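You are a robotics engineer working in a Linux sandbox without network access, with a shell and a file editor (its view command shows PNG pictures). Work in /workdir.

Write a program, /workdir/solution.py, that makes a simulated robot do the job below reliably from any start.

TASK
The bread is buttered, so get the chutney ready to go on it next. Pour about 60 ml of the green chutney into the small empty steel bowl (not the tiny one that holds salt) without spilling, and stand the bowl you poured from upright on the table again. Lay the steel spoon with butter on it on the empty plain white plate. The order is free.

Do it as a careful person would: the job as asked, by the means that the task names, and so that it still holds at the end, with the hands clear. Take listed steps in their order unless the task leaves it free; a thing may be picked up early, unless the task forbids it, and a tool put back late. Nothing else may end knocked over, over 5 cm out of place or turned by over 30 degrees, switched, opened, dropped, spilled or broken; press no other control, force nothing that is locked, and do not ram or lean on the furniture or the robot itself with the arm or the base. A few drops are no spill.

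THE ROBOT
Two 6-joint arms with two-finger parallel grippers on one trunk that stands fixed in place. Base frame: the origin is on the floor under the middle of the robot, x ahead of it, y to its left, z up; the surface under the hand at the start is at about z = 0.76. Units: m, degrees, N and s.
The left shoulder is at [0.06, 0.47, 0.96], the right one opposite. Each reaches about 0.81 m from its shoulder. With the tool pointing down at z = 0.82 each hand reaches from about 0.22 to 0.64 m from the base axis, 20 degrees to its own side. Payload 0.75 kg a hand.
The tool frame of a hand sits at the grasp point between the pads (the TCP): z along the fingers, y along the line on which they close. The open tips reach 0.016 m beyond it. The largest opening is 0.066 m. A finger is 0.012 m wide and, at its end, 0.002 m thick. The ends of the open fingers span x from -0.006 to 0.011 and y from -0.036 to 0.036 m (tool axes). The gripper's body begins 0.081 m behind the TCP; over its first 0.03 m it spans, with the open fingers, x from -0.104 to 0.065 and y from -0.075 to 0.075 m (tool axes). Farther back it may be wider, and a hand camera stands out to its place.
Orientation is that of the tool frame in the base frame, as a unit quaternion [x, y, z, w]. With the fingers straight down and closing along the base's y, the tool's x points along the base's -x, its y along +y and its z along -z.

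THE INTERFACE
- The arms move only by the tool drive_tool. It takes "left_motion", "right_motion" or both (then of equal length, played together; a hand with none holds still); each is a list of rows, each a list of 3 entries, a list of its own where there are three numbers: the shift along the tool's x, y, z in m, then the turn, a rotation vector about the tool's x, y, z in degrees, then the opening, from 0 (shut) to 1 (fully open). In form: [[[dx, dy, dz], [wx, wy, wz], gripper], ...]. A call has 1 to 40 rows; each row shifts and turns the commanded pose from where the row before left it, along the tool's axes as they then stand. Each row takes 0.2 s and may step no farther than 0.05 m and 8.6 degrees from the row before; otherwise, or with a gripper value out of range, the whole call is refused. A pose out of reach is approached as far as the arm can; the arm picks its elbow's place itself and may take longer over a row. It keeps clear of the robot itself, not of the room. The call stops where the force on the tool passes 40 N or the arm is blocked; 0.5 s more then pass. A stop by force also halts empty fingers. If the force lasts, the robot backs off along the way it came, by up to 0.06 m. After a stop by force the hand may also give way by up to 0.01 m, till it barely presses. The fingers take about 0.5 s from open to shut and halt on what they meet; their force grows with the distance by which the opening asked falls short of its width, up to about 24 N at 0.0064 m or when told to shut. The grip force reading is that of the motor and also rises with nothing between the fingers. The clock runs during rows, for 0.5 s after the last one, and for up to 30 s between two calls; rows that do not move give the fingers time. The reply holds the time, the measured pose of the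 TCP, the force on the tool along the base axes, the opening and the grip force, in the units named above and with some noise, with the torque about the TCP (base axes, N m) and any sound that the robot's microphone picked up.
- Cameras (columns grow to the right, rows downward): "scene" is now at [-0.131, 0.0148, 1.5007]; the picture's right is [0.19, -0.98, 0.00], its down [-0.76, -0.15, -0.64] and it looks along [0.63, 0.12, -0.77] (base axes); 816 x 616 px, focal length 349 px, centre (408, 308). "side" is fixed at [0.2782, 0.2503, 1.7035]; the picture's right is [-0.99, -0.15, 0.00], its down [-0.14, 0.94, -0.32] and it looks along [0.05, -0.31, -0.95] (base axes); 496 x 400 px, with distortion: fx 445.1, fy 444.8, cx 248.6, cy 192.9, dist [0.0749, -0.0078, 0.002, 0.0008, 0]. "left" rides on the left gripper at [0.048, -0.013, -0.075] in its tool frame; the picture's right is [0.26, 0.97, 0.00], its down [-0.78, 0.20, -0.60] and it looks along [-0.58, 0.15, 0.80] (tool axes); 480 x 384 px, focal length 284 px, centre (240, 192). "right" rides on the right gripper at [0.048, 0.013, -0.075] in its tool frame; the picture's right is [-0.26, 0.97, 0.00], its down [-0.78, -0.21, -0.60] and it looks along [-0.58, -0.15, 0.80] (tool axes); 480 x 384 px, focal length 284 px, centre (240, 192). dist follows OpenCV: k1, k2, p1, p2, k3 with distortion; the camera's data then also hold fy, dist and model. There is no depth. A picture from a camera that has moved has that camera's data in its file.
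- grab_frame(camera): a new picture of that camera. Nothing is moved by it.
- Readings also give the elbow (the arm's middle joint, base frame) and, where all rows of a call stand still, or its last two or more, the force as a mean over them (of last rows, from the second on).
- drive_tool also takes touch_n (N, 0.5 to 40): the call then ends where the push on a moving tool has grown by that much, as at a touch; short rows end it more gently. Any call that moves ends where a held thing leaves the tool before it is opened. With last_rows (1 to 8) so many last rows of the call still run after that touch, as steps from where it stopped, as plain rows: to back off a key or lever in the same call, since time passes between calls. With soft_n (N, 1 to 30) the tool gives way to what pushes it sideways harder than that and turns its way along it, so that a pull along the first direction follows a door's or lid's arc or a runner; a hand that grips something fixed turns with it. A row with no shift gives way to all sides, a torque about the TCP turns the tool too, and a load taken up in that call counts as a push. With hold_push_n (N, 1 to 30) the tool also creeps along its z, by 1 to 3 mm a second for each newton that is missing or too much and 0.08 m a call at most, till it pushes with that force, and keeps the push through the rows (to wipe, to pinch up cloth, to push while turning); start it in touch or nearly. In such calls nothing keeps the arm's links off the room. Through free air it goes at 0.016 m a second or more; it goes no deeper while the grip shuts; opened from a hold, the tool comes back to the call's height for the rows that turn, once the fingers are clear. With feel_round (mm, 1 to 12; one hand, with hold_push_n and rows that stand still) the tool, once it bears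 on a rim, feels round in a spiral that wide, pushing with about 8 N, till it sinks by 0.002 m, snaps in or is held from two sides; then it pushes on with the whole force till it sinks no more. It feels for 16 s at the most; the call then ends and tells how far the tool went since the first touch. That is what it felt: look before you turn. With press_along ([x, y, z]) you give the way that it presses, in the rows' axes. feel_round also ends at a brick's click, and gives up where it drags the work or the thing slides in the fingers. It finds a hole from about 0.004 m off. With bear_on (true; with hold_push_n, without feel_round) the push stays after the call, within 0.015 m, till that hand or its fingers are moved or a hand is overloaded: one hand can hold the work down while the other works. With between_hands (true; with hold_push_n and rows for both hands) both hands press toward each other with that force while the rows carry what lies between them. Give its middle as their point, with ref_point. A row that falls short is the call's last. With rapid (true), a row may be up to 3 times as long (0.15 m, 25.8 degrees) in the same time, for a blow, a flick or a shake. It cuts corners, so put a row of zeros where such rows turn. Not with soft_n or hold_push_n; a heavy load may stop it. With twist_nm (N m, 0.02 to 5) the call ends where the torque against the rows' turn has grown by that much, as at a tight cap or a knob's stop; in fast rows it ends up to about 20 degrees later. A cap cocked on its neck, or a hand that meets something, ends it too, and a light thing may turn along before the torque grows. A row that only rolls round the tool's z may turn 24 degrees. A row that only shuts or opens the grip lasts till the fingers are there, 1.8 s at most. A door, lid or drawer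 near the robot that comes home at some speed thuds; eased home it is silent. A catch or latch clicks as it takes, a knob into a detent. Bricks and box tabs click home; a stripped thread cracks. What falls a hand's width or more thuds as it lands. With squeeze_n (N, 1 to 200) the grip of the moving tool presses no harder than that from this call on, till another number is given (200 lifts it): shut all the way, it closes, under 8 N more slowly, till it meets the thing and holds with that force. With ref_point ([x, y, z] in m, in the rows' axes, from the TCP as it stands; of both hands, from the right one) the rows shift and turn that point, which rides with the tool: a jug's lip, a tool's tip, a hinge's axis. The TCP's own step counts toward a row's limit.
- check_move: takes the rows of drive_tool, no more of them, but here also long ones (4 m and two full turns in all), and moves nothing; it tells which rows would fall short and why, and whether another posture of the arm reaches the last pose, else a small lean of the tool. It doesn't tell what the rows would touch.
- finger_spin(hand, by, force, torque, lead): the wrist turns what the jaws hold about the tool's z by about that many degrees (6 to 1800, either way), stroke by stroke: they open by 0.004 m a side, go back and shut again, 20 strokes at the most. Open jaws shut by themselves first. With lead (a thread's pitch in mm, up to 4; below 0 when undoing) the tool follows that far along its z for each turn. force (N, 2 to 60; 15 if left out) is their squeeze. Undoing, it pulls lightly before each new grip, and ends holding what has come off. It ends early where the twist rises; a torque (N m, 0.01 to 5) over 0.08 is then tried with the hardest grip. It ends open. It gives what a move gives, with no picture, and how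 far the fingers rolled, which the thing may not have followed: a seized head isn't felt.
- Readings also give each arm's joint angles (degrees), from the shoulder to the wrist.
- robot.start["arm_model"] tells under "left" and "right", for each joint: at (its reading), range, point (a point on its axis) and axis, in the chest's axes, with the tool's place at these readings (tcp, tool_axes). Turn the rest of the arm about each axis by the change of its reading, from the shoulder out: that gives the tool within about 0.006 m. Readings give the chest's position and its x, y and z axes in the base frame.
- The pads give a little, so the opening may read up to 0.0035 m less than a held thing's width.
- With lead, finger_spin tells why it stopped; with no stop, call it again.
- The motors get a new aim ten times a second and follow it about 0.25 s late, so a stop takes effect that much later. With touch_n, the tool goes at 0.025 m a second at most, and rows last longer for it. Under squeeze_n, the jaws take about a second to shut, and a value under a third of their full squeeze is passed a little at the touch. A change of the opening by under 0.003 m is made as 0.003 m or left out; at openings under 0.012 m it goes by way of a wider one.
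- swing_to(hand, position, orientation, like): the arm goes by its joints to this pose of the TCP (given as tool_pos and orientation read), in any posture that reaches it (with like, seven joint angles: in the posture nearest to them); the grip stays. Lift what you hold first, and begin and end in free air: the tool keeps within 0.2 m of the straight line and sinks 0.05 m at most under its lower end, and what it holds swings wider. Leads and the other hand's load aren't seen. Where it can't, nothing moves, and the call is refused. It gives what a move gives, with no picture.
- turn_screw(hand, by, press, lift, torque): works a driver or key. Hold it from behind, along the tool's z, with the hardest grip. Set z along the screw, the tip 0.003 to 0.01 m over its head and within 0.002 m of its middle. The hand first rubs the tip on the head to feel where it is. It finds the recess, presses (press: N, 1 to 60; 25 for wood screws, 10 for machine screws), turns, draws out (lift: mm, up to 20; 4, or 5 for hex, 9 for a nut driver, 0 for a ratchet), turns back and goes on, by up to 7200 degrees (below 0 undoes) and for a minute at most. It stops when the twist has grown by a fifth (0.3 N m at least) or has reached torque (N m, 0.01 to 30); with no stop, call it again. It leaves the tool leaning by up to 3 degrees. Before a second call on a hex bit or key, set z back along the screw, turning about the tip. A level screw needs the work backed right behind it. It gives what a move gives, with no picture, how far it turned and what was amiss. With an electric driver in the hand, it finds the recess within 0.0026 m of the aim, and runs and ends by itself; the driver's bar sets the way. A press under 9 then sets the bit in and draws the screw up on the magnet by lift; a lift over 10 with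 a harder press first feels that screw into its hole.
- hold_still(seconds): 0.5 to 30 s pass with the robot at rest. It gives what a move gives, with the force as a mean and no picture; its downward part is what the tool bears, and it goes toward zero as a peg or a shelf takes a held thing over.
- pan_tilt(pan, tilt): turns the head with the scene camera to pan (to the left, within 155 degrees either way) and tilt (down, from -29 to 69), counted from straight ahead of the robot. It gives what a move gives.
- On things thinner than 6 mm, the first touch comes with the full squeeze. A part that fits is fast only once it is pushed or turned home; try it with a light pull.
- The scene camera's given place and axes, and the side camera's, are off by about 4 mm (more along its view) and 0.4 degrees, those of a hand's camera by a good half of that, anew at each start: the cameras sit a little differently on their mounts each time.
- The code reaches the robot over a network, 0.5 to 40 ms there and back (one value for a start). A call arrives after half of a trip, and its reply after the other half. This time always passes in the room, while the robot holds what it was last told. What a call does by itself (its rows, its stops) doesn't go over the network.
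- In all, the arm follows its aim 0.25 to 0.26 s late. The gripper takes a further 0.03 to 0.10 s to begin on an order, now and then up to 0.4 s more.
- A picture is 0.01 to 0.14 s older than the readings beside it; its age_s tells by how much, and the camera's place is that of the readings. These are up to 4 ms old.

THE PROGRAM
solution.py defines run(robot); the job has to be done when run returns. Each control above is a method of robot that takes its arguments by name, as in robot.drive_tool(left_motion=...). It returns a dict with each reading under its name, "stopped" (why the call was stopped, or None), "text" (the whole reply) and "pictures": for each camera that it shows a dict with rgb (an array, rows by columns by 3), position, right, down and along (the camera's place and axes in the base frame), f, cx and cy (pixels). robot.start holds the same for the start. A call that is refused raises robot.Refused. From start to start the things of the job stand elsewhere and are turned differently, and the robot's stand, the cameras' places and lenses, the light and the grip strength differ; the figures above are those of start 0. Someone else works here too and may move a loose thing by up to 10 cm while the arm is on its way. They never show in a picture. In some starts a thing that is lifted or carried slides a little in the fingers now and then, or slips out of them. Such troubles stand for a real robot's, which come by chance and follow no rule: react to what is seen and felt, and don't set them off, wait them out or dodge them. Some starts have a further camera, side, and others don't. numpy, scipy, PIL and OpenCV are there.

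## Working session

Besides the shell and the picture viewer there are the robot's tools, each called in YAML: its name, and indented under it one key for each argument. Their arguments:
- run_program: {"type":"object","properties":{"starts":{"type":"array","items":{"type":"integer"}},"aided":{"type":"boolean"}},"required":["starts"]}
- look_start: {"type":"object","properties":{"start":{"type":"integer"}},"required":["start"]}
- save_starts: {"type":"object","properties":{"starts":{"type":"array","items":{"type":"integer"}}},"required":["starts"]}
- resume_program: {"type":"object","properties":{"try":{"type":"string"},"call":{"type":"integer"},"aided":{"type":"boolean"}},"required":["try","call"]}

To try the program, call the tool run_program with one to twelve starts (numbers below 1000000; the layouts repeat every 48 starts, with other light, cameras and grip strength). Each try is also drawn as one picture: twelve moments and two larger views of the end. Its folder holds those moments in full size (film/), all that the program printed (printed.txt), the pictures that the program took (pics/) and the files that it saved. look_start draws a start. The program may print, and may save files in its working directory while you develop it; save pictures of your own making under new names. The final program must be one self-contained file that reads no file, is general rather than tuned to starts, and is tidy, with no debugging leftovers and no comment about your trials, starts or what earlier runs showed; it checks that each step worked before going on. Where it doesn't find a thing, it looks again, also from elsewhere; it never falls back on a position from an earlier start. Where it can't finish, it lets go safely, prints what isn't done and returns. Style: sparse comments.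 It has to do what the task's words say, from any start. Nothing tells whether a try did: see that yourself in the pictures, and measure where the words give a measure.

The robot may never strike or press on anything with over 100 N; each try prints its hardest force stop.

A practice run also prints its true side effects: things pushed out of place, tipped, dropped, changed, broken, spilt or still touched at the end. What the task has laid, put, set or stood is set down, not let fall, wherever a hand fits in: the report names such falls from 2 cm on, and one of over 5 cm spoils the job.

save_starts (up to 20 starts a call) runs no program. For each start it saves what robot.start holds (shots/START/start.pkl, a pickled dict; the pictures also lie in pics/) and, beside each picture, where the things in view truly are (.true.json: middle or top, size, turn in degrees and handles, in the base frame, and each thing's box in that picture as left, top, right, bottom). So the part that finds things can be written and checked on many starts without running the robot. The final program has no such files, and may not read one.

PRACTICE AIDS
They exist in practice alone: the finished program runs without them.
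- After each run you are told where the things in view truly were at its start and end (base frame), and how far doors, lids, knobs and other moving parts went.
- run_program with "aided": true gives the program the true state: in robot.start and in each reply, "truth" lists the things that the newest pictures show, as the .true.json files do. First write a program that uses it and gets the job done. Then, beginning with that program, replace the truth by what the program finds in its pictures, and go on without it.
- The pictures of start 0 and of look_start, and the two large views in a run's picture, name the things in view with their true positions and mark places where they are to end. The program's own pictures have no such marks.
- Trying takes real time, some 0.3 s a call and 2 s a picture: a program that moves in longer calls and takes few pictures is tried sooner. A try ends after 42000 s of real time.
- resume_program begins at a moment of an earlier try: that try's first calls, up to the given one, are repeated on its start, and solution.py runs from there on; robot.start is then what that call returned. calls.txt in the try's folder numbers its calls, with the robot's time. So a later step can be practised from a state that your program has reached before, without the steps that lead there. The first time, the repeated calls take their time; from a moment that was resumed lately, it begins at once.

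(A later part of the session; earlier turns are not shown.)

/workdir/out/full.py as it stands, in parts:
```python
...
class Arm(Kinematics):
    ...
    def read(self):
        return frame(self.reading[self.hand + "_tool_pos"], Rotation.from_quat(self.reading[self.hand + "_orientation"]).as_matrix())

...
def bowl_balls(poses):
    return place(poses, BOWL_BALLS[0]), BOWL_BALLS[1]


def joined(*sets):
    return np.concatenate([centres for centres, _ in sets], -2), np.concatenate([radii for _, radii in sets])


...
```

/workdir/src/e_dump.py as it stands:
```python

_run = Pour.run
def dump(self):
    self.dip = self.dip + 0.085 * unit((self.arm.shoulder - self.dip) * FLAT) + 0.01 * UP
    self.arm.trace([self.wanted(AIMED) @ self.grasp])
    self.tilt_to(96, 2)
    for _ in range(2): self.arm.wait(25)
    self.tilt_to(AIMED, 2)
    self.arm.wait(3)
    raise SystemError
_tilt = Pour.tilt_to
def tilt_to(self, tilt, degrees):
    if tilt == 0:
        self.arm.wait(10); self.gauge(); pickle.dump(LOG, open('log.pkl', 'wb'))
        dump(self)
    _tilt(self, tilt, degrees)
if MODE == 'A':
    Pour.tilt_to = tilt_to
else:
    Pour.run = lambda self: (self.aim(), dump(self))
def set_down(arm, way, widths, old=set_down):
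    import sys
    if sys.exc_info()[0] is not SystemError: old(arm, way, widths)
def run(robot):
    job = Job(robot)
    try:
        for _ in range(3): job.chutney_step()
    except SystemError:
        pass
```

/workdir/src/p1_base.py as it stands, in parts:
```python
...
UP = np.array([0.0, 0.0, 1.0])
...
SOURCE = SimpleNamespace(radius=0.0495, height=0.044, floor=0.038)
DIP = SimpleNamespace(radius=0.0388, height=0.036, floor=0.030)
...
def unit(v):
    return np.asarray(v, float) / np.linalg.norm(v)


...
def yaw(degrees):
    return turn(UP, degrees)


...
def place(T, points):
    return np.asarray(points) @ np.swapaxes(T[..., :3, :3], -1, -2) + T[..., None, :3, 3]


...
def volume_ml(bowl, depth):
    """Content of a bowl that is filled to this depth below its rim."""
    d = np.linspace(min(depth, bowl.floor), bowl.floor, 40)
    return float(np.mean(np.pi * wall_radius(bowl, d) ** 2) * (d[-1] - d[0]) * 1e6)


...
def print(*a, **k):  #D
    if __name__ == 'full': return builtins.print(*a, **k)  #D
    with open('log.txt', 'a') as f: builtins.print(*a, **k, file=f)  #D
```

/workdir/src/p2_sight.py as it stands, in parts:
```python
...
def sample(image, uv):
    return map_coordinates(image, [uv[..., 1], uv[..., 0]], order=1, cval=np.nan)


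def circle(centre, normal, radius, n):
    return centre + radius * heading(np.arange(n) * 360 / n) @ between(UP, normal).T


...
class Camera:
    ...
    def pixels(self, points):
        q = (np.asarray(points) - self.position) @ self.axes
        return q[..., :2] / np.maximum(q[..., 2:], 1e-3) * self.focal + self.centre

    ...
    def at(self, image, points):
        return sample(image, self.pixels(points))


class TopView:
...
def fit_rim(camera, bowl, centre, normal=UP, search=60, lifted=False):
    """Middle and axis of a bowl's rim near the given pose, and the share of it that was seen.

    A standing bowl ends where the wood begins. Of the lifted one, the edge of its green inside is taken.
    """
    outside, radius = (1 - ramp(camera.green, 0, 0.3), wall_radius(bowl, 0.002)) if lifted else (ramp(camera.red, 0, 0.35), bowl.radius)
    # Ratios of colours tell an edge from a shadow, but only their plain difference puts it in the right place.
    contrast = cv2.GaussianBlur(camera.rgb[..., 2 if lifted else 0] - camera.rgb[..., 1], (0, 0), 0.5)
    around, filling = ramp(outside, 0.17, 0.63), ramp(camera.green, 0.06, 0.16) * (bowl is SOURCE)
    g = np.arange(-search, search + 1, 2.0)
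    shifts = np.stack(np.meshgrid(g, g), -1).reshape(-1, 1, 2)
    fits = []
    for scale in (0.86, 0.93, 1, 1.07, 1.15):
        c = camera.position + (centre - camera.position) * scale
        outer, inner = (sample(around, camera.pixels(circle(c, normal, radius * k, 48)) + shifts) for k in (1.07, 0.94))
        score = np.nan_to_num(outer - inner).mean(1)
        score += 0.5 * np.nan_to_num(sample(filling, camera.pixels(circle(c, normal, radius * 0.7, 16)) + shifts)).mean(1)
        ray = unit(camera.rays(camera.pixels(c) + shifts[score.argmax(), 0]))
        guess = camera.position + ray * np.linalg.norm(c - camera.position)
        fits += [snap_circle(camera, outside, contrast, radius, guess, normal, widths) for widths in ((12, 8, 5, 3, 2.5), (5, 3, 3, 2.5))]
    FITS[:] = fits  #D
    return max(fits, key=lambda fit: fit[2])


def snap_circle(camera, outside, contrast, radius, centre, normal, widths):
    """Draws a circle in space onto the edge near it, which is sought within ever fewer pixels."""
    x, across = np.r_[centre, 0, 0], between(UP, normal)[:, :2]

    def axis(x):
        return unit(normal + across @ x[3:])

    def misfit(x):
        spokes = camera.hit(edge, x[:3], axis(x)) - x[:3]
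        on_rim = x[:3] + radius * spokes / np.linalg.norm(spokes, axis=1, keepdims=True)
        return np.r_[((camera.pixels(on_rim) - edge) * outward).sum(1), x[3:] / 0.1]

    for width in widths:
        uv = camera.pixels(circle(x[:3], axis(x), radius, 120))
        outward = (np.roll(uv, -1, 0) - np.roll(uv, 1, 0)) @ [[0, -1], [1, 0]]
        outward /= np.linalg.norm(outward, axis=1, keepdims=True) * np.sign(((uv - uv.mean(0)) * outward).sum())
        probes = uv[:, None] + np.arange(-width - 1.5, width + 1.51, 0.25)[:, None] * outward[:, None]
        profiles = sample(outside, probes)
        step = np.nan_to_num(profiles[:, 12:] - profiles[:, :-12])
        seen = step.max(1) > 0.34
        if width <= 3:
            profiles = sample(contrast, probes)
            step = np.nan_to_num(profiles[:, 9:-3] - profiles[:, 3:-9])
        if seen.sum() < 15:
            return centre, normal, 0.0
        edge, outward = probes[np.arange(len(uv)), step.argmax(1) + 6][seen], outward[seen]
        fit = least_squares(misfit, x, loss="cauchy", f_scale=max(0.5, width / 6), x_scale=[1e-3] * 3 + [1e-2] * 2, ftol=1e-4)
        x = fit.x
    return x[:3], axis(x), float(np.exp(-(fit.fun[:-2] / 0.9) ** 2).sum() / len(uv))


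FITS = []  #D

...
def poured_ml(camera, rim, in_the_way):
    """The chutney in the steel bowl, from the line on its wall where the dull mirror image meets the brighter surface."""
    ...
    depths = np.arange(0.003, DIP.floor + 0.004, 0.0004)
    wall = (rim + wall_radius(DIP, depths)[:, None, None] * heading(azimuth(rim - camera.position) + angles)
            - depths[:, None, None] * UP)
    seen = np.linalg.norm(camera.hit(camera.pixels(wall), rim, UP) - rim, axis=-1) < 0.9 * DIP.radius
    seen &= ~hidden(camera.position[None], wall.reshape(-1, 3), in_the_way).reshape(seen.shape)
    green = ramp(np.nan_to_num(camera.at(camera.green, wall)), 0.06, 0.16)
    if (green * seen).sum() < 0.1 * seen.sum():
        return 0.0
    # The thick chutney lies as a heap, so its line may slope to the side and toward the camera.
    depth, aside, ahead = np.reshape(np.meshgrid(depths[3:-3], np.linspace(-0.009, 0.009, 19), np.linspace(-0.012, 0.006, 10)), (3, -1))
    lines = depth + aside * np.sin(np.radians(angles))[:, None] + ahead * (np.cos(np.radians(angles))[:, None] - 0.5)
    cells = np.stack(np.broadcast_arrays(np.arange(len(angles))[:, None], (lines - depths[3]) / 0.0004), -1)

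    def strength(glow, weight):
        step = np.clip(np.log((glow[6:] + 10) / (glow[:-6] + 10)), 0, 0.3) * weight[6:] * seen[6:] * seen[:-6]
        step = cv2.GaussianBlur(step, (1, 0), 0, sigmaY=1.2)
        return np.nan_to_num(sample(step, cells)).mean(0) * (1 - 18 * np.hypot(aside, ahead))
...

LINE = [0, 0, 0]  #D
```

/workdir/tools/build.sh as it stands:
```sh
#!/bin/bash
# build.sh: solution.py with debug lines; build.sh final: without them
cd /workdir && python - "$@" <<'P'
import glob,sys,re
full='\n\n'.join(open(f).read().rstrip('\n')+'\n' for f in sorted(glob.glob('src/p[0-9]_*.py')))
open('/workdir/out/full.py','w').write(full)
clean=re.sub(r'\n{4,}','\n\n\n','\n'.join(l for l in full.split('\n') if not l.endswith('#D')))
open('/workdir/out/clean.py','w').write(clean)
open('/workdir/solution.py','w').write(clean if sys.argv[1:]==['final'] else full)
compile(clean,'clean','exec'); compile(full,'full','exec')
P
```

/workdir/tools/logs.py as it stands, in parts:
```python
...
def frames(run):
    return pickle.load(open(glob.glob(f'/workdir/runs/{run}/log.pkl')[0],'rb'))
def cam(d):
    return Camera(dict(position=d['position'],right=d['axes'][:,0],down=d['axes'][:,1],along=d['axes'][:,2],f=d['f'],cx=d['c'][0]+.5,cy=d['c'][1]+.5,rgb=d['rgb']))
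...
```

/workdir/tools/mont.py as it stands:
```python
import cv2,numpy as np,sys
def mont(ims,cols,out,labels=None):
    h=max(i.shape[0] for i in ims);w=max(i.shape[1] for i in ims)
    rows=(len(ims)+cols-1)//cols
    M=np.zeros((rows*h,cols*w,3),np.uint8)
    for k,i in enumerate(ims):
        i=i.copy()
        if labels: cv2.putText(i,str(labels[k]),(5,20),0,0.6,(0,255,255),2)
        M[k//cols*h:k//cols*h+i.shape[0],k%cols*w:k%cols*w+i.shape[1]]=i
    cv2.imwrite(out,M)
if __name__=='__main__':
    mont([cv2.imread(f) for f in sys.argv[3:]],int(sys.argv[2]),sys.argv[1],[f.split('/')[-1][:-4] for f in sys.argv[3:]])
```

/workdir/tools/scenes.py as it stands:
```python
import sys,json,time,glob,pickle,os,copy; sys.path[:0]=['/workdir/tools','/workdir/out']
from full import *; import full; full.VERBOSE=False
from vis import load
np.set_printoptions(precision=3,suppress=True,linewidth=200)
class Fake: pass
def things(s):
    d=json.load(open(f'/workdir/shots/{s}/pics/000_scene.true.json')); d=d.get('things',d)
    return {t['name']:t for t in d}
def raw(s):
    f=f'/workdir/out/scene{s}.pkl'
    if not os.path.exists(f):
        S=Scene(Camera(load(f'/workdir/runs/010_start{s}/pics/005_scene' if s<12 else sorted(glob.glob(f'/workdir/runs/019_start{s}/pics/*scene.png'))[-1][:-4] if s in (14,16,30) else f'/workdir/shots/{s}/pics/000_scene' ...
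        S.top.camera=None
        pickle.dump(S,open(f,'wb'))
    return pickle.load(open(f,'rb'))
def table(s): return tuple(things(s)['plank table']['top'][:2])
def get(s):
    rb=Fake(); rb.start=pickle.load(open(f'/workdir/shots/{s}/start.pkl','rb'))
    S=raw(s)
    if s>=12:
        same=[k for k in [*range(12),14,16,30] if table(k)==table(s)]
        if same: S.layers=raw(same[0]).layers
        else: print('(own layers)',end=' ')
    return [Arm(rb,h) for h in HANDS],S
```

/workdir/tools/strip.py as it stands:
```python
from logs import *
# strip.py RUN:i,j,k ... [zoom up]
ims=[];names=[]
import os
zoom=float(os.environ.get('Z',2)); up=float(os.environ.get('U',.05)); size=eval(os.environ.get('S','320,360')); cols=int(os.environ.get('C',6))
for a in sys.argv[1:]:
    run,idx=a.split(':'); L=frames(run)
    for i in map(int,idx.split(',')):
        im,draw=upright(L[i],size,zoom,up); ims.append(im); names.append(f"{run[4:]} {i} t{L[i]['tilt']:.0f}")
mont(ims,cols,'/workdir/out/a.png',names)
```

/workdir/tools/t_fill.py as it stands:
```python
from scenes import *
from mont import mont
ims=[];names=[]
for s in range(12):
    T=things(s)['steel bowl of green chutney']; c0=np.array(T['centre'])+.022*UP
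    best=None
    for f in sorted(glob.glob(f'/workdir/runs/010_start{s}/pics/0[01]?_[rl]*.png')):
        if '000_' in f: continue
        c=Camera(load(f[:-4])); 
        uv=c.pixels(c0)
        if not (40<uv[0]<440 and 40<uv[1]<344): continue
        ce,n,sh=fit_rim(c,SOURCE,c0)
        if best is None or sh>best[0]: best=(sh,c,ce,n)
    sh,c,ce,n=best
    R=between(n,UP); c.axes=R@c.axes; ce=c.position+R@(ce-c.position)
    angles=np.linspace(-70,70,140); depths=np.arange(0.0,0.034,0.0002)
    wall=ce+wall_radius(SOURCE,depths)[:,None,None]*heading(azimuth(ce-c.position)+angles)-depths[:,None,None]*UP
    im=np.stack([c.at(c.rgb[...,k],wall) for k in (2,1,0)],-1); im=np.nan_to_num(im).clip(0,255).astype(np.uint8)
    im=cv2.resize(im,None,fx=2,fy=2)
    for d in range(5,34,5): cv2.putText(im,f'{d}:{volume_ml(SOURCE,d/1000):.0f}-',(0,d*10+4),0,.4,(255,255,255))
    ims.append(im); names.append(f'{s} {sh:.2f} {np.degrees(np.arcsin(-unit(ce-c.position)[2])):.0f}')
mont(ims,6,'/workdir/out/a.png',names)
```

```bash
cd /workdir && python tools/brief.py 024_start29 024_start4 024_start14 024_start12 024_start23; head -24 runs/024_start4/log.txt | cut -c1-170
```

```text
===== 024_start29
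spoon plan left -6.9 grasp [-0.005 0 0.0081] [-0.6428 0 -0.766 ] [0.766 -0 -0.6428] rest [0.4212 0.2697 0.782 ] -140
chutney plan right -8.3 dir 165 [-5.7 -0.7 -0.5 -1.4 61 96 ]
LOOK 0 tilt 0.0 w 0.0049 model
LOOK 1 tilt 25 true tilt 23 lip [5 32 67] w 0.0049 held 0.76 off [-10.2 22 3.5] angle 2.2 tilt 22.4
LOOK 2 tilt 33 true tilt 33 lip [5 3 46] w 0.0049 held 0.83 off [1.7 -0.8 -3.4] angle 0.4 tilt 32.7
  pour: 38:0#3[2,5,39]w0.0049#8[-2,10,22] 59:11 62:18 65:18#12[-5,13,15] 68:30#13[-6,12,16] 68:34 69:34#15[-8,13,16] 70:32 72:34#17[-9,14,14] 74:33#18[-9,14,12] 76:48#19[-11,15,15] 76:50 77:54#21[-11,16,14] 33:57#22[3,3,50]
Done: about 57 ml poured.
===== 024_start4
spoon plan left -3.4 grasp [-0.005 0 0.0089] [-0.5 0 -0.866] [0.866 -0 -0.5 ] rest [0.3621 0.2733 0.782 ] -110
the spoon is not where it was
spoon plan left -3.4 grasp [-0.005 0 0.0089] [-0.5 0 -0.866] [0.866 -0 -0.5 ] rest [0.3621 0.2733 0.782 ] -110
the spoon is not where it was
spoon plan left -3.4 grasp [-0.005 0 0.0089] [-0.5 0 -0.866] [0.866 -0 -0.5 ] rest [0.3621 0.2733 0.782 ] -110
the spoon is not where it was
spoon plan left -3.4 grasp [-0.005 0 0.0089] [-0.5 0 -0.866] [0.866 -0 -0.5 ] rest [0.3621 0.2733 0.782 ] -110
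the spoon is not where it was
spoon plan left -3.4 grasp [-0.005 0 0.0089] [-0.5 0 -0.866] [0.866 -0 -0.5 ] rest [0.3621 0.2733 0.782 ] -110
the spoon is not where it was
spoon plan left -3.4 grasp [-0.005 0 0.0089] [-0.5 0 -0.866] [0.866 -0 -0.5 ] rest [0.3621 0.2733 0.782 ] -110
the spoon is not where it was
chutney plan right -6.1 dir 150 [-3.5 -0.7 -0.5 -1.4 59 112 ]
LOOK 0 tilt 0.0 w 0.0056 model
LOOK 1 tilt 25 true tilt 24 lip [11 14 66] w 0.0056 held 0.76 off [3.9 0.6 3.7] angle 2.2 tilt 23.4
LOOK 2 tilt 33 true tilt 34 lip [2 -2 52] w 0.0056 held 0.79 off [-1.8 -1.4 1.8] angle 0.6 tilt 33.5
  pour: 38:0#3[5,-2,46]w0.0056 56:12 59:27 59:28 62:29 64:27 66:41 66:45 67:50 67:53 33:54
Not done: the spoon is not on the plate
===== 024_start14
spoon plan right -4.1 grasp [-0.038 0 0.0081] [0.6428 0 -0.766 ] [-0.766 0 -0.6428] rest [0.3638 0.1799 0.782 ] 60
spoon plan left -0.1 grasp [-0.005 0 0.008] [-0 0 -1] [1 -0 -0] rest [0.366 0.21 0.782] 0
the spoon is not where it was
chutney plan right -10.3 relay [0.5 -0 0.8282]
chutney plan left -6.0 dir 210 [-2.6 -1.5 -0.5 -1.4 47 104 ]
LOOK 0 tilt 0.0 w 0.0041 model
LOOK 1 tilt 25 true tilt 21 lip [29 3 74] w 0.0041 held 0.73 off [17.2 4.9 7.3] angle 4.5 tilt 20.5
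LOOK 2 tilt 33 true tilt 34 lip [7 8 67] w 0.0041 held 0.58 off [1.3 3.5 5.8] angle 0.5 tilt 33.9
LOOK 3 tilt 33 true tilt 33 lip [7 1 51] w 0.0041 held 0.6 off [0.2 -0.1 -0.2] angle 0.2 tilt 33.1
  pour: 38:0#4[8,3,52]w0.0041 56:11 59:20#11[12,8,42] 62:24 62:25 65:25 68:25 70:37#16[17,8,42] 70:40 72:40 73:44 73:40 74:44 74:44 76:44 77:43 78:47 78:54 33:57#27[4,-0,49]
Done: about 57 ml poured.
===== 024_start12
spoon plan right -5.8 grasp [-0.038 0 0.0081] [0.6428 0 -0.766 ] [-0.766 0 -0.6428] rest [0.3892 0.1882 0.782 ] 60
chutney plan right -11.0 dir 150 [-8.3 -0.8 -0.5 -1.4 60 96 ]
LOOK 0 tilt 0.0 w 0.0053 model
LOOK 1 tilt 25 true tilt 21 lip [4 14 71] w 0.0053 held 0.76 off [-1.7 2.8 8.8] angle 4.6 tilt 21.3
LOOK 2 tilt 33 true tilt 33 lip [3 -2 44] w 0.0053 held 0.77 off [-3.7 -1.8 -0 ] angle 0.6 tilt 33.0
  pour: 38:0#3[2,-1,38]w0.0053#6[1,4,21] 53:1 56:14#9[-0,-1,25] 59:23 59:23 62:24 65:26#13[-1,3,13] 67:39 68:39#15[-5,-2,24] 69:36 70:44#17[0,0,22] 71:50 71:53 33:57
Done: about 57 ml poured.
===== 024_start23
spoon plan right -4.3 grasp [-0.038 0 0.0081] [0.6428 0 -0.766 ] [-0.766 0 -0.6428] rest [0.3521 0.1788 0.782 ] 70
chutney plan right -8.6 relay [0.48 -0.02 0.826]
chutney plan left -5.8 dir 225 [-2.4 -1.5 -0.5 -1.4 47 104 ]
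LOOK 0 tilt 0.0 w 0.0037 model
LOOK 1 tilt 25 true tilt 22 lip [15 4 73] w 0.0037 held 0.75 off [2.4 11 9.7] angle 2.6 tilt 22.3
LOOK 2 tilt 33 true tilt 32 lip [10 8 54] w 0.0037 held 0.78 off [2.6 3.2 1.5] angle 0.6 tilt 32.4
  pour: 38:0#3[8,5,45]w0.0037 59:None 62:0 71:11 74:14 77:21#16[13,6,29] 77:23 80:24 83:25 85:31 86:31 88:30 90:31 92:31 94:31 96:44 96:46 97:45 98:46 100:46 101:47 102:48 103:50 99:50 100:54 33:49#36[8,5,52] 94:50#37[13,7,29] 95:50 97:50 98:50 99:50 100:50 101:50 103:50 104:50 104:50 99:50 100:50 101:50 103:50 104:50 104:49 99:49 100:50 101:49 103:50 104:50 104:50 99:50 100:50 101:49 103:50 104:49 104:50 99:49 100:49 101:50 103:50 104:49 104:49 99:50 100:50 101:50 103:50 104:50 104:50 99:50 100:49 101:49 103:50 104:49 33:47#82[6,4,51]
chutney plan left -6.0 dir 225 [-2.5 -1.6 -0.5 -1.4 47 104 ]
LOOK 83 tilt 0.0 w 0.0037 model
LOOK 84 tilt 25 true tilt 22 lip [13 4 72] w 0.0034 held 0.49 off [-7.4 -13 3.3] angle 7.5 tilt 20.7
LOOK 85 tilt 33 true tilt 35 lip [18 17 59] w 0.0037 held 0.43 off [-6.7 6.2 -1.7] angle 7.3 tilt 39.2
LOOK 86 tilt 33 true tilt 29 lip [24 15 63] w 0.0034 held 0.43 off [6.5 3.2 3.6] angle 2.2 tilt 31.7
LOOK 87 tilt 33 true tilt 31 lip [15 8 59] w 0.0034 held 0.41 off [-3.4 -2.7 -1.8] angle 1.3 tilt 33.5
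  pour: 38:55#88[19,15,52]w0.0034 33:55
Done: about 55 ml poured.
   t 5.4 right 24 miss [0.4 0.3 1.3] q [ -1. -25. 112.   1.  90.  -1.] lead [ 0.5 -0.9  0.3 -1.1 -0.2  0.5] F 15 w 0.066
   t 10.1 left 21 miss [0.8 0.3 2.8] q [  1. -25. 112.  -1.  90.   1.] lead [-0.6 -0.9  0.6  1.1 -0.3 -0.6] F 12 w 0.066
round 0.0495 0.92 [ 0.416 -0.148  0.804]
round 0.0388 0.89 [0.538 0.008 0.796]
round 0.0993 0.69 [0.358 0.262 0.78 ]
spoon score 0.94 [ 0.302 -0.138  0.769] 80
spoon score 1.05 [ 0.303 -0.133  0.769] 76.0
   true steel butter spoon [0.303, -0.131, 0.766] tilt 5 yaw 77.0 [ 0. -2.  3.]
   true side plate [0.36, 0.265, 0.77] tilt 0 yaw -90.0 [-2. -3. 10.]
spoon plan left -3.4 grasp [-0.005   0.      0.0089] [-0.5    0.    -0.866] [ 0.866 -0.    -0.5  ] rest [0.3621 0.2733 0.782 ] -110
   t 21.3 left 36 miss [-1.9 -1.  -0.3] q [-63.  57.  46. -23.  56.  50.] lead [ 0.1  0.2  0.4 -0.6 -1.   0.7] F 26 w 0.043
   vacated spoon 0.0 cm2
   vacated plate 0.0 cm2
   vacated source 0.0 cm2
   vacated dip 0.0 cm2
spoon score 0.4 [ 0.412 -0.246  0.769] 88.0
the spoon is not where it was
   t 29.5 left 36 miss [-2.8 -3.  -0.5] q [ -0. -26. 112.  -1.  90.   0.] lead [-0.  -0.4  0.1  0.9  0.1 -0.4] F 12 w 0.066
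round 0.0495 0.92 [ 0.416 -0.148  0.804]
round 0.0388 0.89 [0.54  0.008 0.796]
round 0.0993 0.69 [0.358 0.262 0.78 ]
spoon score 0.94 [ 0.302 -0.138  0.769] 80
spoon score 1.05 [ 0.303 -0.133  0.769] 76.0
   true steel butter spoon [0.303, -0.131, 0.766] tilt 5 yaw 77.0 [ 0. -2.  3.]
```

```bash
cd /workdir/tools && cat > t_drift.py <<'E'
from logs import *
runs='017_start6 020_start0 020_start1 021_start1 021_start26 021_start28 022_start0 022_start26 024_start29 024_start4 024_start14 024_start12 024_start23'.split()
E={}
for run in runs:
    L=frames(run); G0=L[1]['grasp']
    end=next((i for i in range(5,len(L)) if L[i]['tilt']<L[i-1]['tilt']-10),len(L))
    def cm(d):
        c=np.array(d['truth']['steel bowl of green chutney']['centre'])-np.array(d['truth']['small steel dip bowl']['centre'])-.018*UP+d['dip']
        H=d['tool']@np.linalg.inv(G0); return c,place(H,[[0,0,-.022]])[0],H[:3,:3]
    near=lambda t:min(range(3,end),key=lambda i:abs(L[i]['tilt']-t))
    k=near(80); Y=yaw(L[0]['direction']); s=f"{run:12s} {L[0]['hand'][0]} t{L[k]['tilt']:.0f}"
    for ta in (35,47):
        ca,ma,Ra=cm(L[near(ta)]); ck,mk,Rk=cm(L[k]); o=ca-ma
        if ta==35: s+=f' o {np.round(1e3*o@Y).astype(int)}'
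        for w in (1,0):
            e=ck-(mk+w*Rk@Ra.T@o+(1-w)*o); s+=f' | a{ta} w{w} {np.round(1e3*e@Y).astype(int)}'; E.setdefault((ta,w),[]).append(1e3*e@Y)
    print(s)
for k,v in E.items(): print(k,'mean',np.mean(v,0).round(1),'sd',np.std(v,0).round(1))
E
python t_drift.py; cd ..; python tools/show.py 024_start4 3 1.2 '*left.png' 2>&1 | tail -3; cat tools/show.py
```

```text
017_start6   r t80 o [ 7 -8  0] | a35 w1 [ 3  0 -3] | a35 w0 [ 2  0 -7] | a47 w1 [ 3  0 -3] | a47 w0 [ 2  0 -7]
020_start0   r t75 o [ 18 -12   7] | a35 w1 [4 3 3] | a35 w0 [  5   3 -10] | a47 w1 [2 3 5] | a47 w0 [ 1  3 -6]
020_start1   l t79 o [3 8 3] | a35 w1 [6 6 8] | a35 w0 [7 6 5] | a47 w1 [4 4 6] | a47 w0 [6 4 3]
021_start1   l t80 o [7 8 3] | a35 w1 [ 8  5 10] | a35 w0 [8 5 4] | a47 w1 [5 3 8] | a47 w0 [6 3 3]
021_start26  l t80 o [11  3  4] | a35 w1 [ 1 -5 -4] | a35 w0 [  1  -5 -13] | a47 w1 [ 1 -3 -1] | a47 w0 [-1 -3 -9]
021_start28  r t73 o [17  1 10] | a35 w1 [ 4 -1  6] | a35 w0 [ 7 -1 -6] | a47 w1 [ 3 -1  5] | a47 w0 [ 5 -1 -4]
022_start0   r t67 o [26 -7 11] | a35 w1 [1 1 4] | a35 w0 [ 3  1 -9] | a47 w1 [1 1 5] | a47 w0 [ 1  1 -5]
022_start26  l t80 o [12  3  5] | a35 w1 [ 0 -5 -5] | a35 w0 [  1  -5 -14] | a47 w1 [ 0 -4 -2] | a47 w0 [-1 -4 -9]
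024_start29  r t77 o [-9 27 -3] | a35 w1 [-10   9 -10] | a35 w0 [-10   9  -4] | a47 w1 [-6  6 -8] | a47 w0 [-7  6 -2]
024_start4   r t67 o [4 2 4] | a35 w1 [ 3 -4  5] | a35 w0 [ 4 -4  3] | a47 w1 [ 1 -2  3] | a47 w0 [ 3 -2  1]
024_start14  l t78 o [23 15  6] | a35 w1 [13  9 21] | a35 w0 [11  9  2] | a47 w1 [ 7  5 15] | a47 w0 [8 5 0]
024_start12  r t71 o [-4  7  5] | a35 w1 [-4  3 -5] | a35 w0 [ 0  3 -3] | a47 w1 [-2  1 -3] | a47 w0 [ 0  1 -2]
024_start23  l t80 o [12 17  9] | a35 w1 [3 1 5] | a35 w0 [ 6  1 -5] | a47 w1 [3 1 4] | a47 w0 [ 5  1 -4]
(35, 1) mean [2.5 1.6 2.7] sd [5.3 4.5 7.8]
(35, 0) mean [ 3.4  1.6 -4.3] sd [4.9 4.5 6.2]
(47, 1) mean [1.7 1.2 2.6] sd [3.2 2.9 5.8]
(47, 0) mean [ 2.1  1.2 -3.1] sd [3.9 3.  3.9]
  File "/workdir/tools/mont.py", line 3, in mont
    h=max(i.shape[0] for i in ims);w=max(i.shape[1] for i in ims)
ValueError: max() iterable argument is empty
import sys,glob,os; sys.path.insert(0,'/workdir/tools')
from mont import *
# show.py run cols scale [patterns...]
run=glob.glob(f'/workdir/runs/{sys.argv[1]}*')[0]; cols=int(sys.argv[2]); sc=float(sys.argv[3])
fs=[]
for p in (sys.argv[4:] or ['']):
    fs+=[f for f in sorted(glob.glob(f'{run}/pics/*{p}*.png')) if p.startswith('000') or not os.path.basename(f).startswith('000')]
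mont([cv2.resize(cv2.imread(f),None,fx=sc,fy=sc,interpolation=cv2.INTER_CUBIC if sc>1 else cv2.INTER_AREA) for f in fs],cols,'/workdir/out/a.png',[os.path.basename(f)[:-4] for f in fs])
print(len(fs))
```

```bash
cd /workdir/tools && python strip.py 024_start23:24,27,35,36,46,81,82,84,88,89 024_start29:8,18 && cp ../out/a.png ../out/b.png && cd .. && python tools/show.py 024_start4 3 1.0 'left' >/dev/null; python - <<'E'
import cv2,glob
import numpy as np
b=cv2.imread('/workdir/out/b.png')
fs=[sorted(glob.glob(f'/workdir/runs/{r}/pics/*_left.png'))[1] for r in ('024_start4','024_start29','024_start14')]+[sorted(glob.glob('/workdir/runs/024_start14/pics/*_right.png'))[1]]
row=np.hstack([cv2.imread(f) for f in fs]); print(fs,row.shape,b.shape)
cv2.imwrite('/workdir/out/a.png',np.vstack([b,row]))
E
```

```text
['/workdir/runs/024_start4/pics/010_left.png', '/workdir/runs/024_start29/pics/010_left.png', '/workdir/runs/024_start14/pics/034_left.png', '/workdir/runs/024_start14/pics/009_right.png'] (384, 1920, 3) (720, 1920, 3)
```

View /workdir/out/a.png

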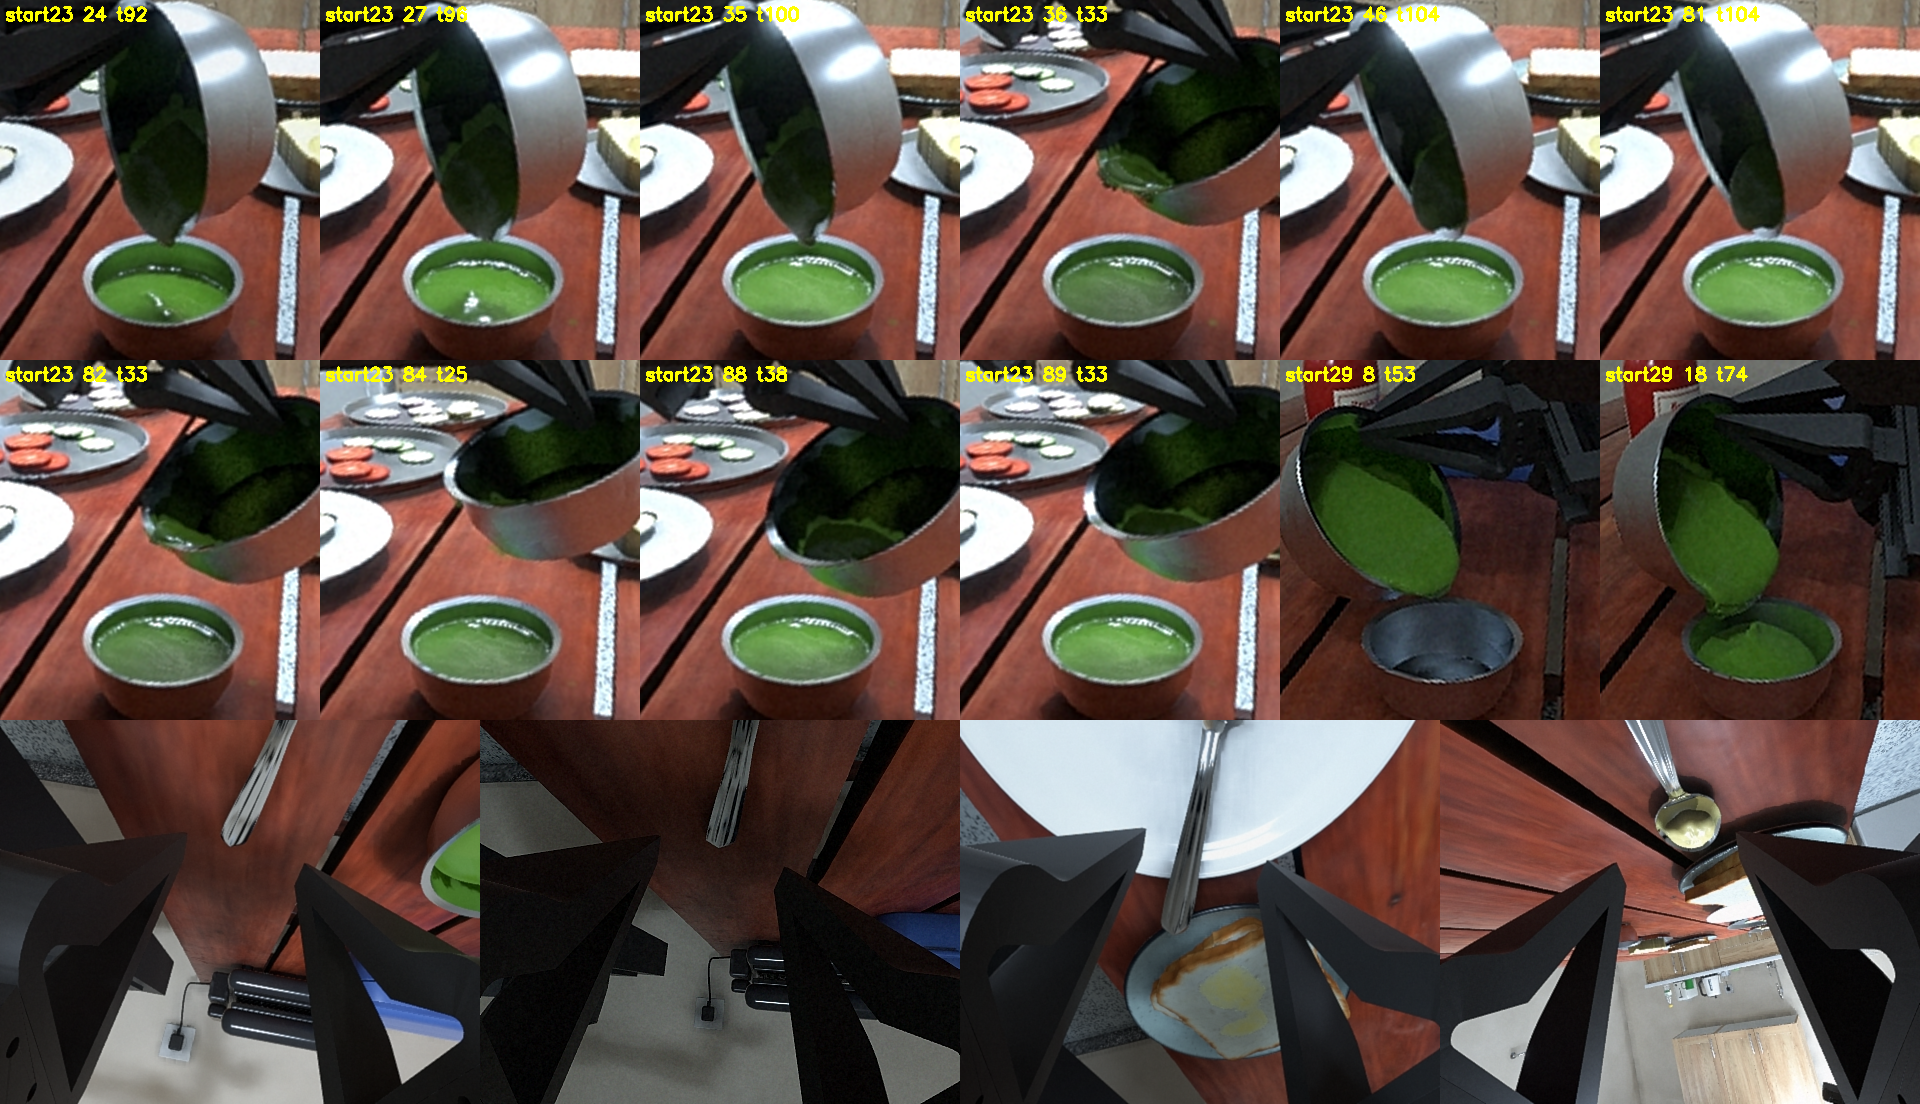

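```bash
cd /workdir && sed -i 's/self.tilt_to(96, 2)/self.tilt_to(104, 2)/' src/e_dump.py && (cat out/full.py; echo "MODE = 'B'"; cat src/e_dump.py) > solution.py; cd tools; python t_fill.py 2>&1 | tail -8 | cut -c1-600; python unwrap.py 024_start23:24,27,35,36,81,82,89 024_start14:27 024_start29:22 024_start12:20 024_start4:17 022_start26:39
```

```text
(no output)
```

run_program:
  starts: [23]
  aided: true

```text
start 23: the program ran to its end; ended at 158 s after 47 calls; force stops 0; side effects: spilled 66 ml or g; chutney bowl is still touched; something was spilt; picture: runs/025_start23/film.png
truly, at the start (base frame, m): steel bowl of green chutney middle [0.484, -0.147, 0.782], turned -104.0 degrees; small steel dip bowl middle [0.555, 0.096, 0.778], turned -72.0 degrees; plank table top [0.47, -0.05, 0.76], turned -90.0 degrees; steel butter spoon middle [0.303, -0.181, 0.766], turned 77.0 degrees; side plate middle [0.36, 0.215, 0.77], turned -90.0 degrees; butter-smeared bread slice middle [0.312, 0.017, 0.786]; bread slice middle [0.298, 0.012, 0.773]; speckled side plate middle [0.296, 0.009, 0.769], turned -90.0 degrees; tomato slice middle [0.358, 0.393, 0.774], turned -15.0 degrees; tomato slice middle [0.364, 0.402, 0.767], turned -7.0 degrees; tomato slice middle [0.295, 0.41, 0.767], turned 33.0 degrees; tomato ketchup bottle flip lid middle [0.675, -0.3, 0.96], turned to -0.0 degrees (shut 0.0, open 150.0); steel plate of salad slices middle [0.34, 0.455, 0.769], turned -90.0 degrees; tomato slice middle [0.325, 0.463, 0.768], turned 171.0 degrees; block of soft butter middle [0.635, 0.311, 0.777]; tiny steel salt bowl middle [0.652, -0.205, 0.774], turned -90.0 degrees
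truly, at the end (base frame, m): steel bowl of green chutney middle [0.522, 0.176, 0.871], turned -110.0 degrees; small steel dip bowl middle [0.555, 0.096, 0.778], turned -72.0 degrees; plank table top [0.47, -0.05, 0.76], turned -90.0 degrees; steel butter spoon middle [0.303, -0.181, 0.766], turned 77.0 degrees; side plate middle [0.36, 0.215, 0.77], turned -90.0 degrees; block of soft butter middle [0.635, 0.311, 0.777]; steel butter dish middle [0.635, 0.31, 0.767], turned -90.0 degrees; tiny steel salt bowl middle [0.652, -0.205, 0.774], turned -90.0 degrees; tomato ketchup bottle flip lid middle [0.675, -0.3, 0.96], turned to -0.0 degrees (shut 0.0, open 150.0); tomato ketchup bottle middle [0.675, -0.3, 0.858], turned -98.0 degrees; tomato slice middle [0.358, 0.393, 0.774], turned -15.0 degrees; tomato slice middle [0.364, 0.402, 0.767], turned -7.0 degrees; butter-smeared bread slice middle [0.312, 0.017, 0.786]; bread slice middle [0.298, 0.012, 0.773]; cucumber slice middle [0.399, 0.478, 0.766], turned 156.0 degrees; speckled side plate middle [0.296, 0.009, 0.769], turned -90.0 degrees
truly, parts that move: tomato ketchup bottle flip lid turns from 0 (shut) to 150 (open) degrees: -0 at the start, -0 to -0 on the way, -0 at the end; lunch box lid turns from 0 (shut) to 105 (open) degrees: -0 at the start, -0 to -0 on the way, -0 at the end; sandwich press lid turns from 0 (shut) to 100 (open) degrees: -0 at the start, -0 to -0 on the way, -0 at the end; dial turns from 0 (shut) to 355 (open) degrees: 0 at the start, 0 to 0 on the way, 0 at the end
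```

View /workdir/out/a.png

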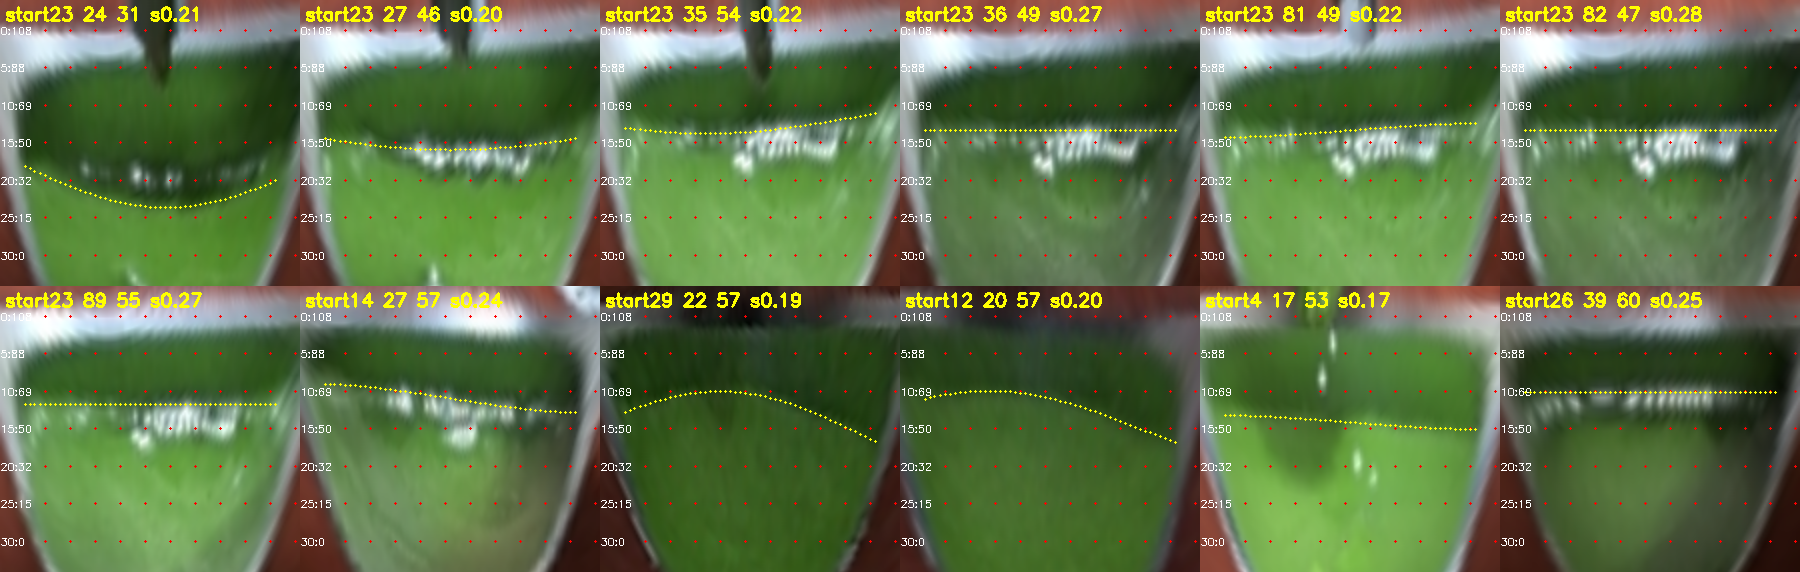

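```bash
cd /workdir; grep "ML" runs/024_start23/log.txt | sed -n '30,36p;78,90p' | tr -s ' ' | paste -sd' '; grep "bowl right 0.0388" runs/024_start23/log.txt; grep LOOK runs/024_start23/log.txt | sed -n '1p;3p;20p;36p;37p;83p;84p;90p' | cut -c1-70; cat tools/t_fill.py | head -20
```

```text
 ML 48.1 [53. 44.]  ML 49.6 [54. 45.]  ML 50.4 [57. 44.]  ML 54.2 [59. 50.]  ML 48.9 [56. 42.]  ML 50.4 [57. 44.]  ML 49.6 [57. 42.]  ML 49.6 [56. 44.]  ML 48.9 [56. 42.]  ML 47.4 [56. 39.]  ML 54.9 [62. 48.]  ML 54.9 [62. 48.]
bowl right 0.0388 [0.5428 0.0931 0.7667] [-0.0545  0.0723  0.9959] 0.96 expected [0.564 0.09  0.796]
bowl right 0.0388 [0.5333 0.1045 0.7847] [-0.0024 -0.0028  1.    ] 0.96 expected [0.564 0.09  0.796]
bowl right 0.0388 [0.5435 0.0937 0.7675] [-0.0514  0.0782  0.9956] 0.97 expected [0.564 0.09  0.796]
bowl right 0.0388 [0.5336 0.1057 0.7853] [-0.0083 -0.003   1.    ] 0.95 expected [0.564 0.09  0.796]
LOOK 0 tilt 0.0 dip 0.95 [ 0.2 -0.3  0.2] w 0.0037 model 
LOOK 2 tilt 33 dip 0.95 [ 0.4 -0.1 -0.1] true tilt 32 lip [10.  8. 54.
LOOK 19 tilt 82.7 dip 0.84 [ 1.5 -0.5  0.3] true tilt 82 lip [14.  6. 
LOOK 35 tilt 100.2 dip 0.87 [ 1.5 -0.9  0.1] true tilt 99 lip [13.  6.
LOOK 36 tilt 33 dip 0.96 [ 1.4 -0.3 -0.9] true tilt 32 lip [ 8.  5. 52
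LOOK 82 tilt 33 dip 0.96 [ 1.3 -0.3 -0.9] true tilt 33 lip [ 6.  4. 51
LOOK 83 tilt 0.0 dip 0.96 [ 0.5 -1.1  1. ] w 0.0037 model 
LOOK 89 tilt 33 dip 0.96 [0.8 0.2 0.1] true tilt 30 lip [21. 15. 64.] 
from scenes import *
from mont import mont
ims=[];names=[]
for s in range(12):
    T=things(s)['steel bowl of green chutney']; c0=np.array(T['centre'])+.022*UP
    best=None
    for f in sorted(glob.glob(f'/workdir/runs/010_start{s}/pics/0[01]?_[rl]*.png')):
        if '000_' in f: continue
        c=Camera(load(f[:-4])); 
        uv=c.pixels(c0)
        if not (40<uv[0]<440 and 40<uv[1]<344): continue
        ce,n,sh=fit_rim(c,SOURCE,c0)
        if best is None or sh>best[0]: best=(sh,c,ce,n)
    sh,c,ce,n=best
    R=between(n,UP); c.axes=R@c.axes; ce=c.position+R@(ce-c.position)
    angles=np.linspace(-70,70,140); depths=np.arange(0.0,0.034,0.0002)
    wall=ce+wall_radius(SOURCE,depths)[:,None,None]*heading(azimuth(ce-c.position)+angles)-depths[:,None,None]*UP
    im=np.stack([c.at(c.rgb[...,k],wall) for k in (2,1,0)],-1); im=np.nan_to_num(im).clip(0,255).astype(np.uint8)
    im=cv2.resize(im,None,fx=2,fy=2)
    for d in range(5,34,5): cv2.putText(im,f'{d}:{volume_ml(SOURCE,d/1000):.0f}-',(0,d*10+4),0,.4,(255,255,255))
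```

```bash
cd /workdir
python - <<'E'
p='/workdir/src/p2_sight.py'; s=open(p).read()
old=s[s.index('    # The thick chutney lies as a heap'):s.index('LINE = [0, 0, 0]')]
new='''    # Against the light the surface begins with a glint, and the shade below that must not count as a second edge.
    glow = np.nan_to_num(camera.at(camera.rgb[..., 1], wall))
    glow[:4] = glow[4]
    glow, green = np.log(maximum_filter1d(glow, 13, 0, origin=6) + 10), maximum_filter1d(green, 15, 0, origin=-7)
    step = np.clip(glow[6:] - glow[:-6], 0, 0.3) * green[6:] * seen[6:] * seen[:-6]
    step = cv2.GaussianBlur(step, (1, 0), 0, sigmaY=1.2)
    # The thick chutney lies as a heap, so its line may slope to the side and toward the camera.
    depth, aside, ahead = np.reshape(np.meshgrid(depths[3:-3], np.linspace(-0.009, 0.009, 19), np.linspace(-0.012, 0.006, 10)), (3, -1, 1))
    lines = depth + aside * np.sin(np.radians(angles)) + ahead * (np.cos(np.radians(angles)) - 0.5)
    cells = np.stack(np.broadcast_arrays(np.arange(len(angles)), (lines - depths[3]) / 0.0004), -1)
    strength = np.nan_to_num(sample(step, cells)).mean(1) * (1 - 18 * np.hypot(aside, ahead)[:, 0])
    best = strength.argmax()
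    LINE[:] = [angles, lines[best], strength[best]]  #D
    return volume_ml(DIP, depth[best, 0] + 0.0003) if strength[best] > 0.035 else None


'''
s=s.replace(old,new)
s=s.replace("fits += [snap_circle(camera, outside, contrast, radius, guess, normal, widths) for","fits += [snap_circle(camera, outside, contrast, radius, guess, normal, widths, lifted) for")
s=s.replace("def snap_circle(camera, outside, contrast, radius, centre, normal, widths):","def snap_circle(camera, outside, contrast, radius, centre, normal, widths, lifted):")
s=s.replace('''        uv = camera.pixels(circle(x[:3], axis(x), radius, 120))
''','''        points = circle(x[:3], axis(x), radius, 120)
        uv = camera.pixels(points)
''')
s=s.replace('''        seen = step.max(1) > 0.34
''','''        seen = step.max(1) > 0.34
        if lifted: seen &= points[:, 2] - x[2] > SKIP * (points[:, 2] - x[2]).min()
''')
s=s.replace("FITS = []  #D","FITS = []; SKIP = 2  #D")
open(p,'w').write(s)
E
bash tools/build.sh; cd tools; cat > t_seq.py <<'E'
from logs import *
def gauge(d):
    H=d['held']; tongue=place(H,[[SOURCE.radius,y,0] for y in (-.012,0,.012)])-.004*UP
    c=cam(d); ce,n,sh=fit_rim(c,DIP,d['dip'],search=8)
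    rim=c.position+unit(ce-c.position)*np.linalg.norm(d['dip']-c.position)
    return poured_ml(c,rim,joined(bowl_balls(H),(tongue,np.full(3,.008))))
for run in sys.argv[1:]:
    L=frames(run); v=[gauge(d) for d in (L if len(L)<45 else L[:40]+L[-9:]) if d['tilt']>30]
    print(run,' '.join('--' if x is None else f'{x:.0f}' for x in v if x!=0)[:150])
E
python t_seq.py 022_start26 022_start0 024_start23 021_start1 024_start29 024_start12 024_start14 024_start4 &
cat > t_skip.py <<'E'
from logs import *
R={}
for run in '021_start1 021_start26 021_start28 020_start0 024_start29 024_start12 024_start14 024_start4 024_start23'.split():
    L=frames(run); D=np.median([fit_rim(cam(d),DIP,d['dip'])[0] for d in L[:3]],0)
    for i in list(range(2,min(len(L),28),3))+[len(L)-1]:
        d=L[i]; c=cam(d); H=d['held']
        tt=d['truth']['steel bowl of green chutney']; td=np.array(d['truth']['small steel dip bowl']['centre'])+0.018*UP
        for full.SKIP in (2,.75,.45):
            ce,n,sh=fit_rim(c,SOURCE,H[:3,3],H[:3,2],24,lifted=True)
            e=np.linalg.norm(ce-.022*n-D-(tt['centre']-td))*1e3
            R.setdefault((full.SKIP,'end' if i==len(L)-1 else '<48' if d['tilt']<48 else '<65' if d['tilt']<65 else '>65'),[]).append((e,sh))
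for k in sorted(R): v=np.array(R[k]); print(k,len(v),np.percentile(v[:,0],[50,75,90,100]).round(),v[:,1].mean().round(2))
E
python t_skip.py; wait
```

```text
022_start26 15 16 18 16 35 38 43 44 43 43 43 52 59 59 59 58 58 58 58 58 58 64 64 64 65 65 65 67 67
022_start0 1 16 22 24 23 23 38 46 47 47 50 50
024_start23 10 14 23 24 24 24 30 30 31 31 31 31 52 52 53 50 50 52 55 56 58 59 61 59 59 59 59 61 61 62 59 62 62
021_start1 -- 2 7 15 19 19 22 34 34 34 33 31 41 40 41 41 43 43 44 46 44 44 52 67
024_start29 10 15 15 27 33 31 30 31 31 43 46 52 53
024_start12 5 15 23 23 24 33 38 38 35 44 47 55 56
024_start14 9 16 22 22 22 23 34 38 40 46 46 47 46 47 46 47 56 64
024_start4 11 24 24 26 26 38 43 47 50 53
(0.45, '<48') 19 [ 7.  9. 11. 75.] 0.46
(0.45, '<65') 20 [ 7.  9. 12. 17.] 0.43
(0.45, '>65') 31 [ 10.  34. 129. 210.] 0.34
(0.45, 'end') 11 [ 55.  80.  81. 106.] 0.33
(0.75, '<48') 19 [ 5.  6.  8. 40.] 0.56
(0.75, '<65') 20 [ 6.  9. 10. 13.] 0.5
(0.75, '>65') 31 [11. 24. 54. 71.] 0.4
(0.75, 'end') 11 [ 9. 37. 65. 67.] 0.38
(2, '<48') 19 [4. 5. 7. 8.] 0.7
(2, '<65') 20 [16. 20. 22. 26.] 0.5
(2, '>65') 31 [17. 24. 36. 42.] 0.43
(2, 'end') 11 [19. 29. 32. 38.] 0.45
```

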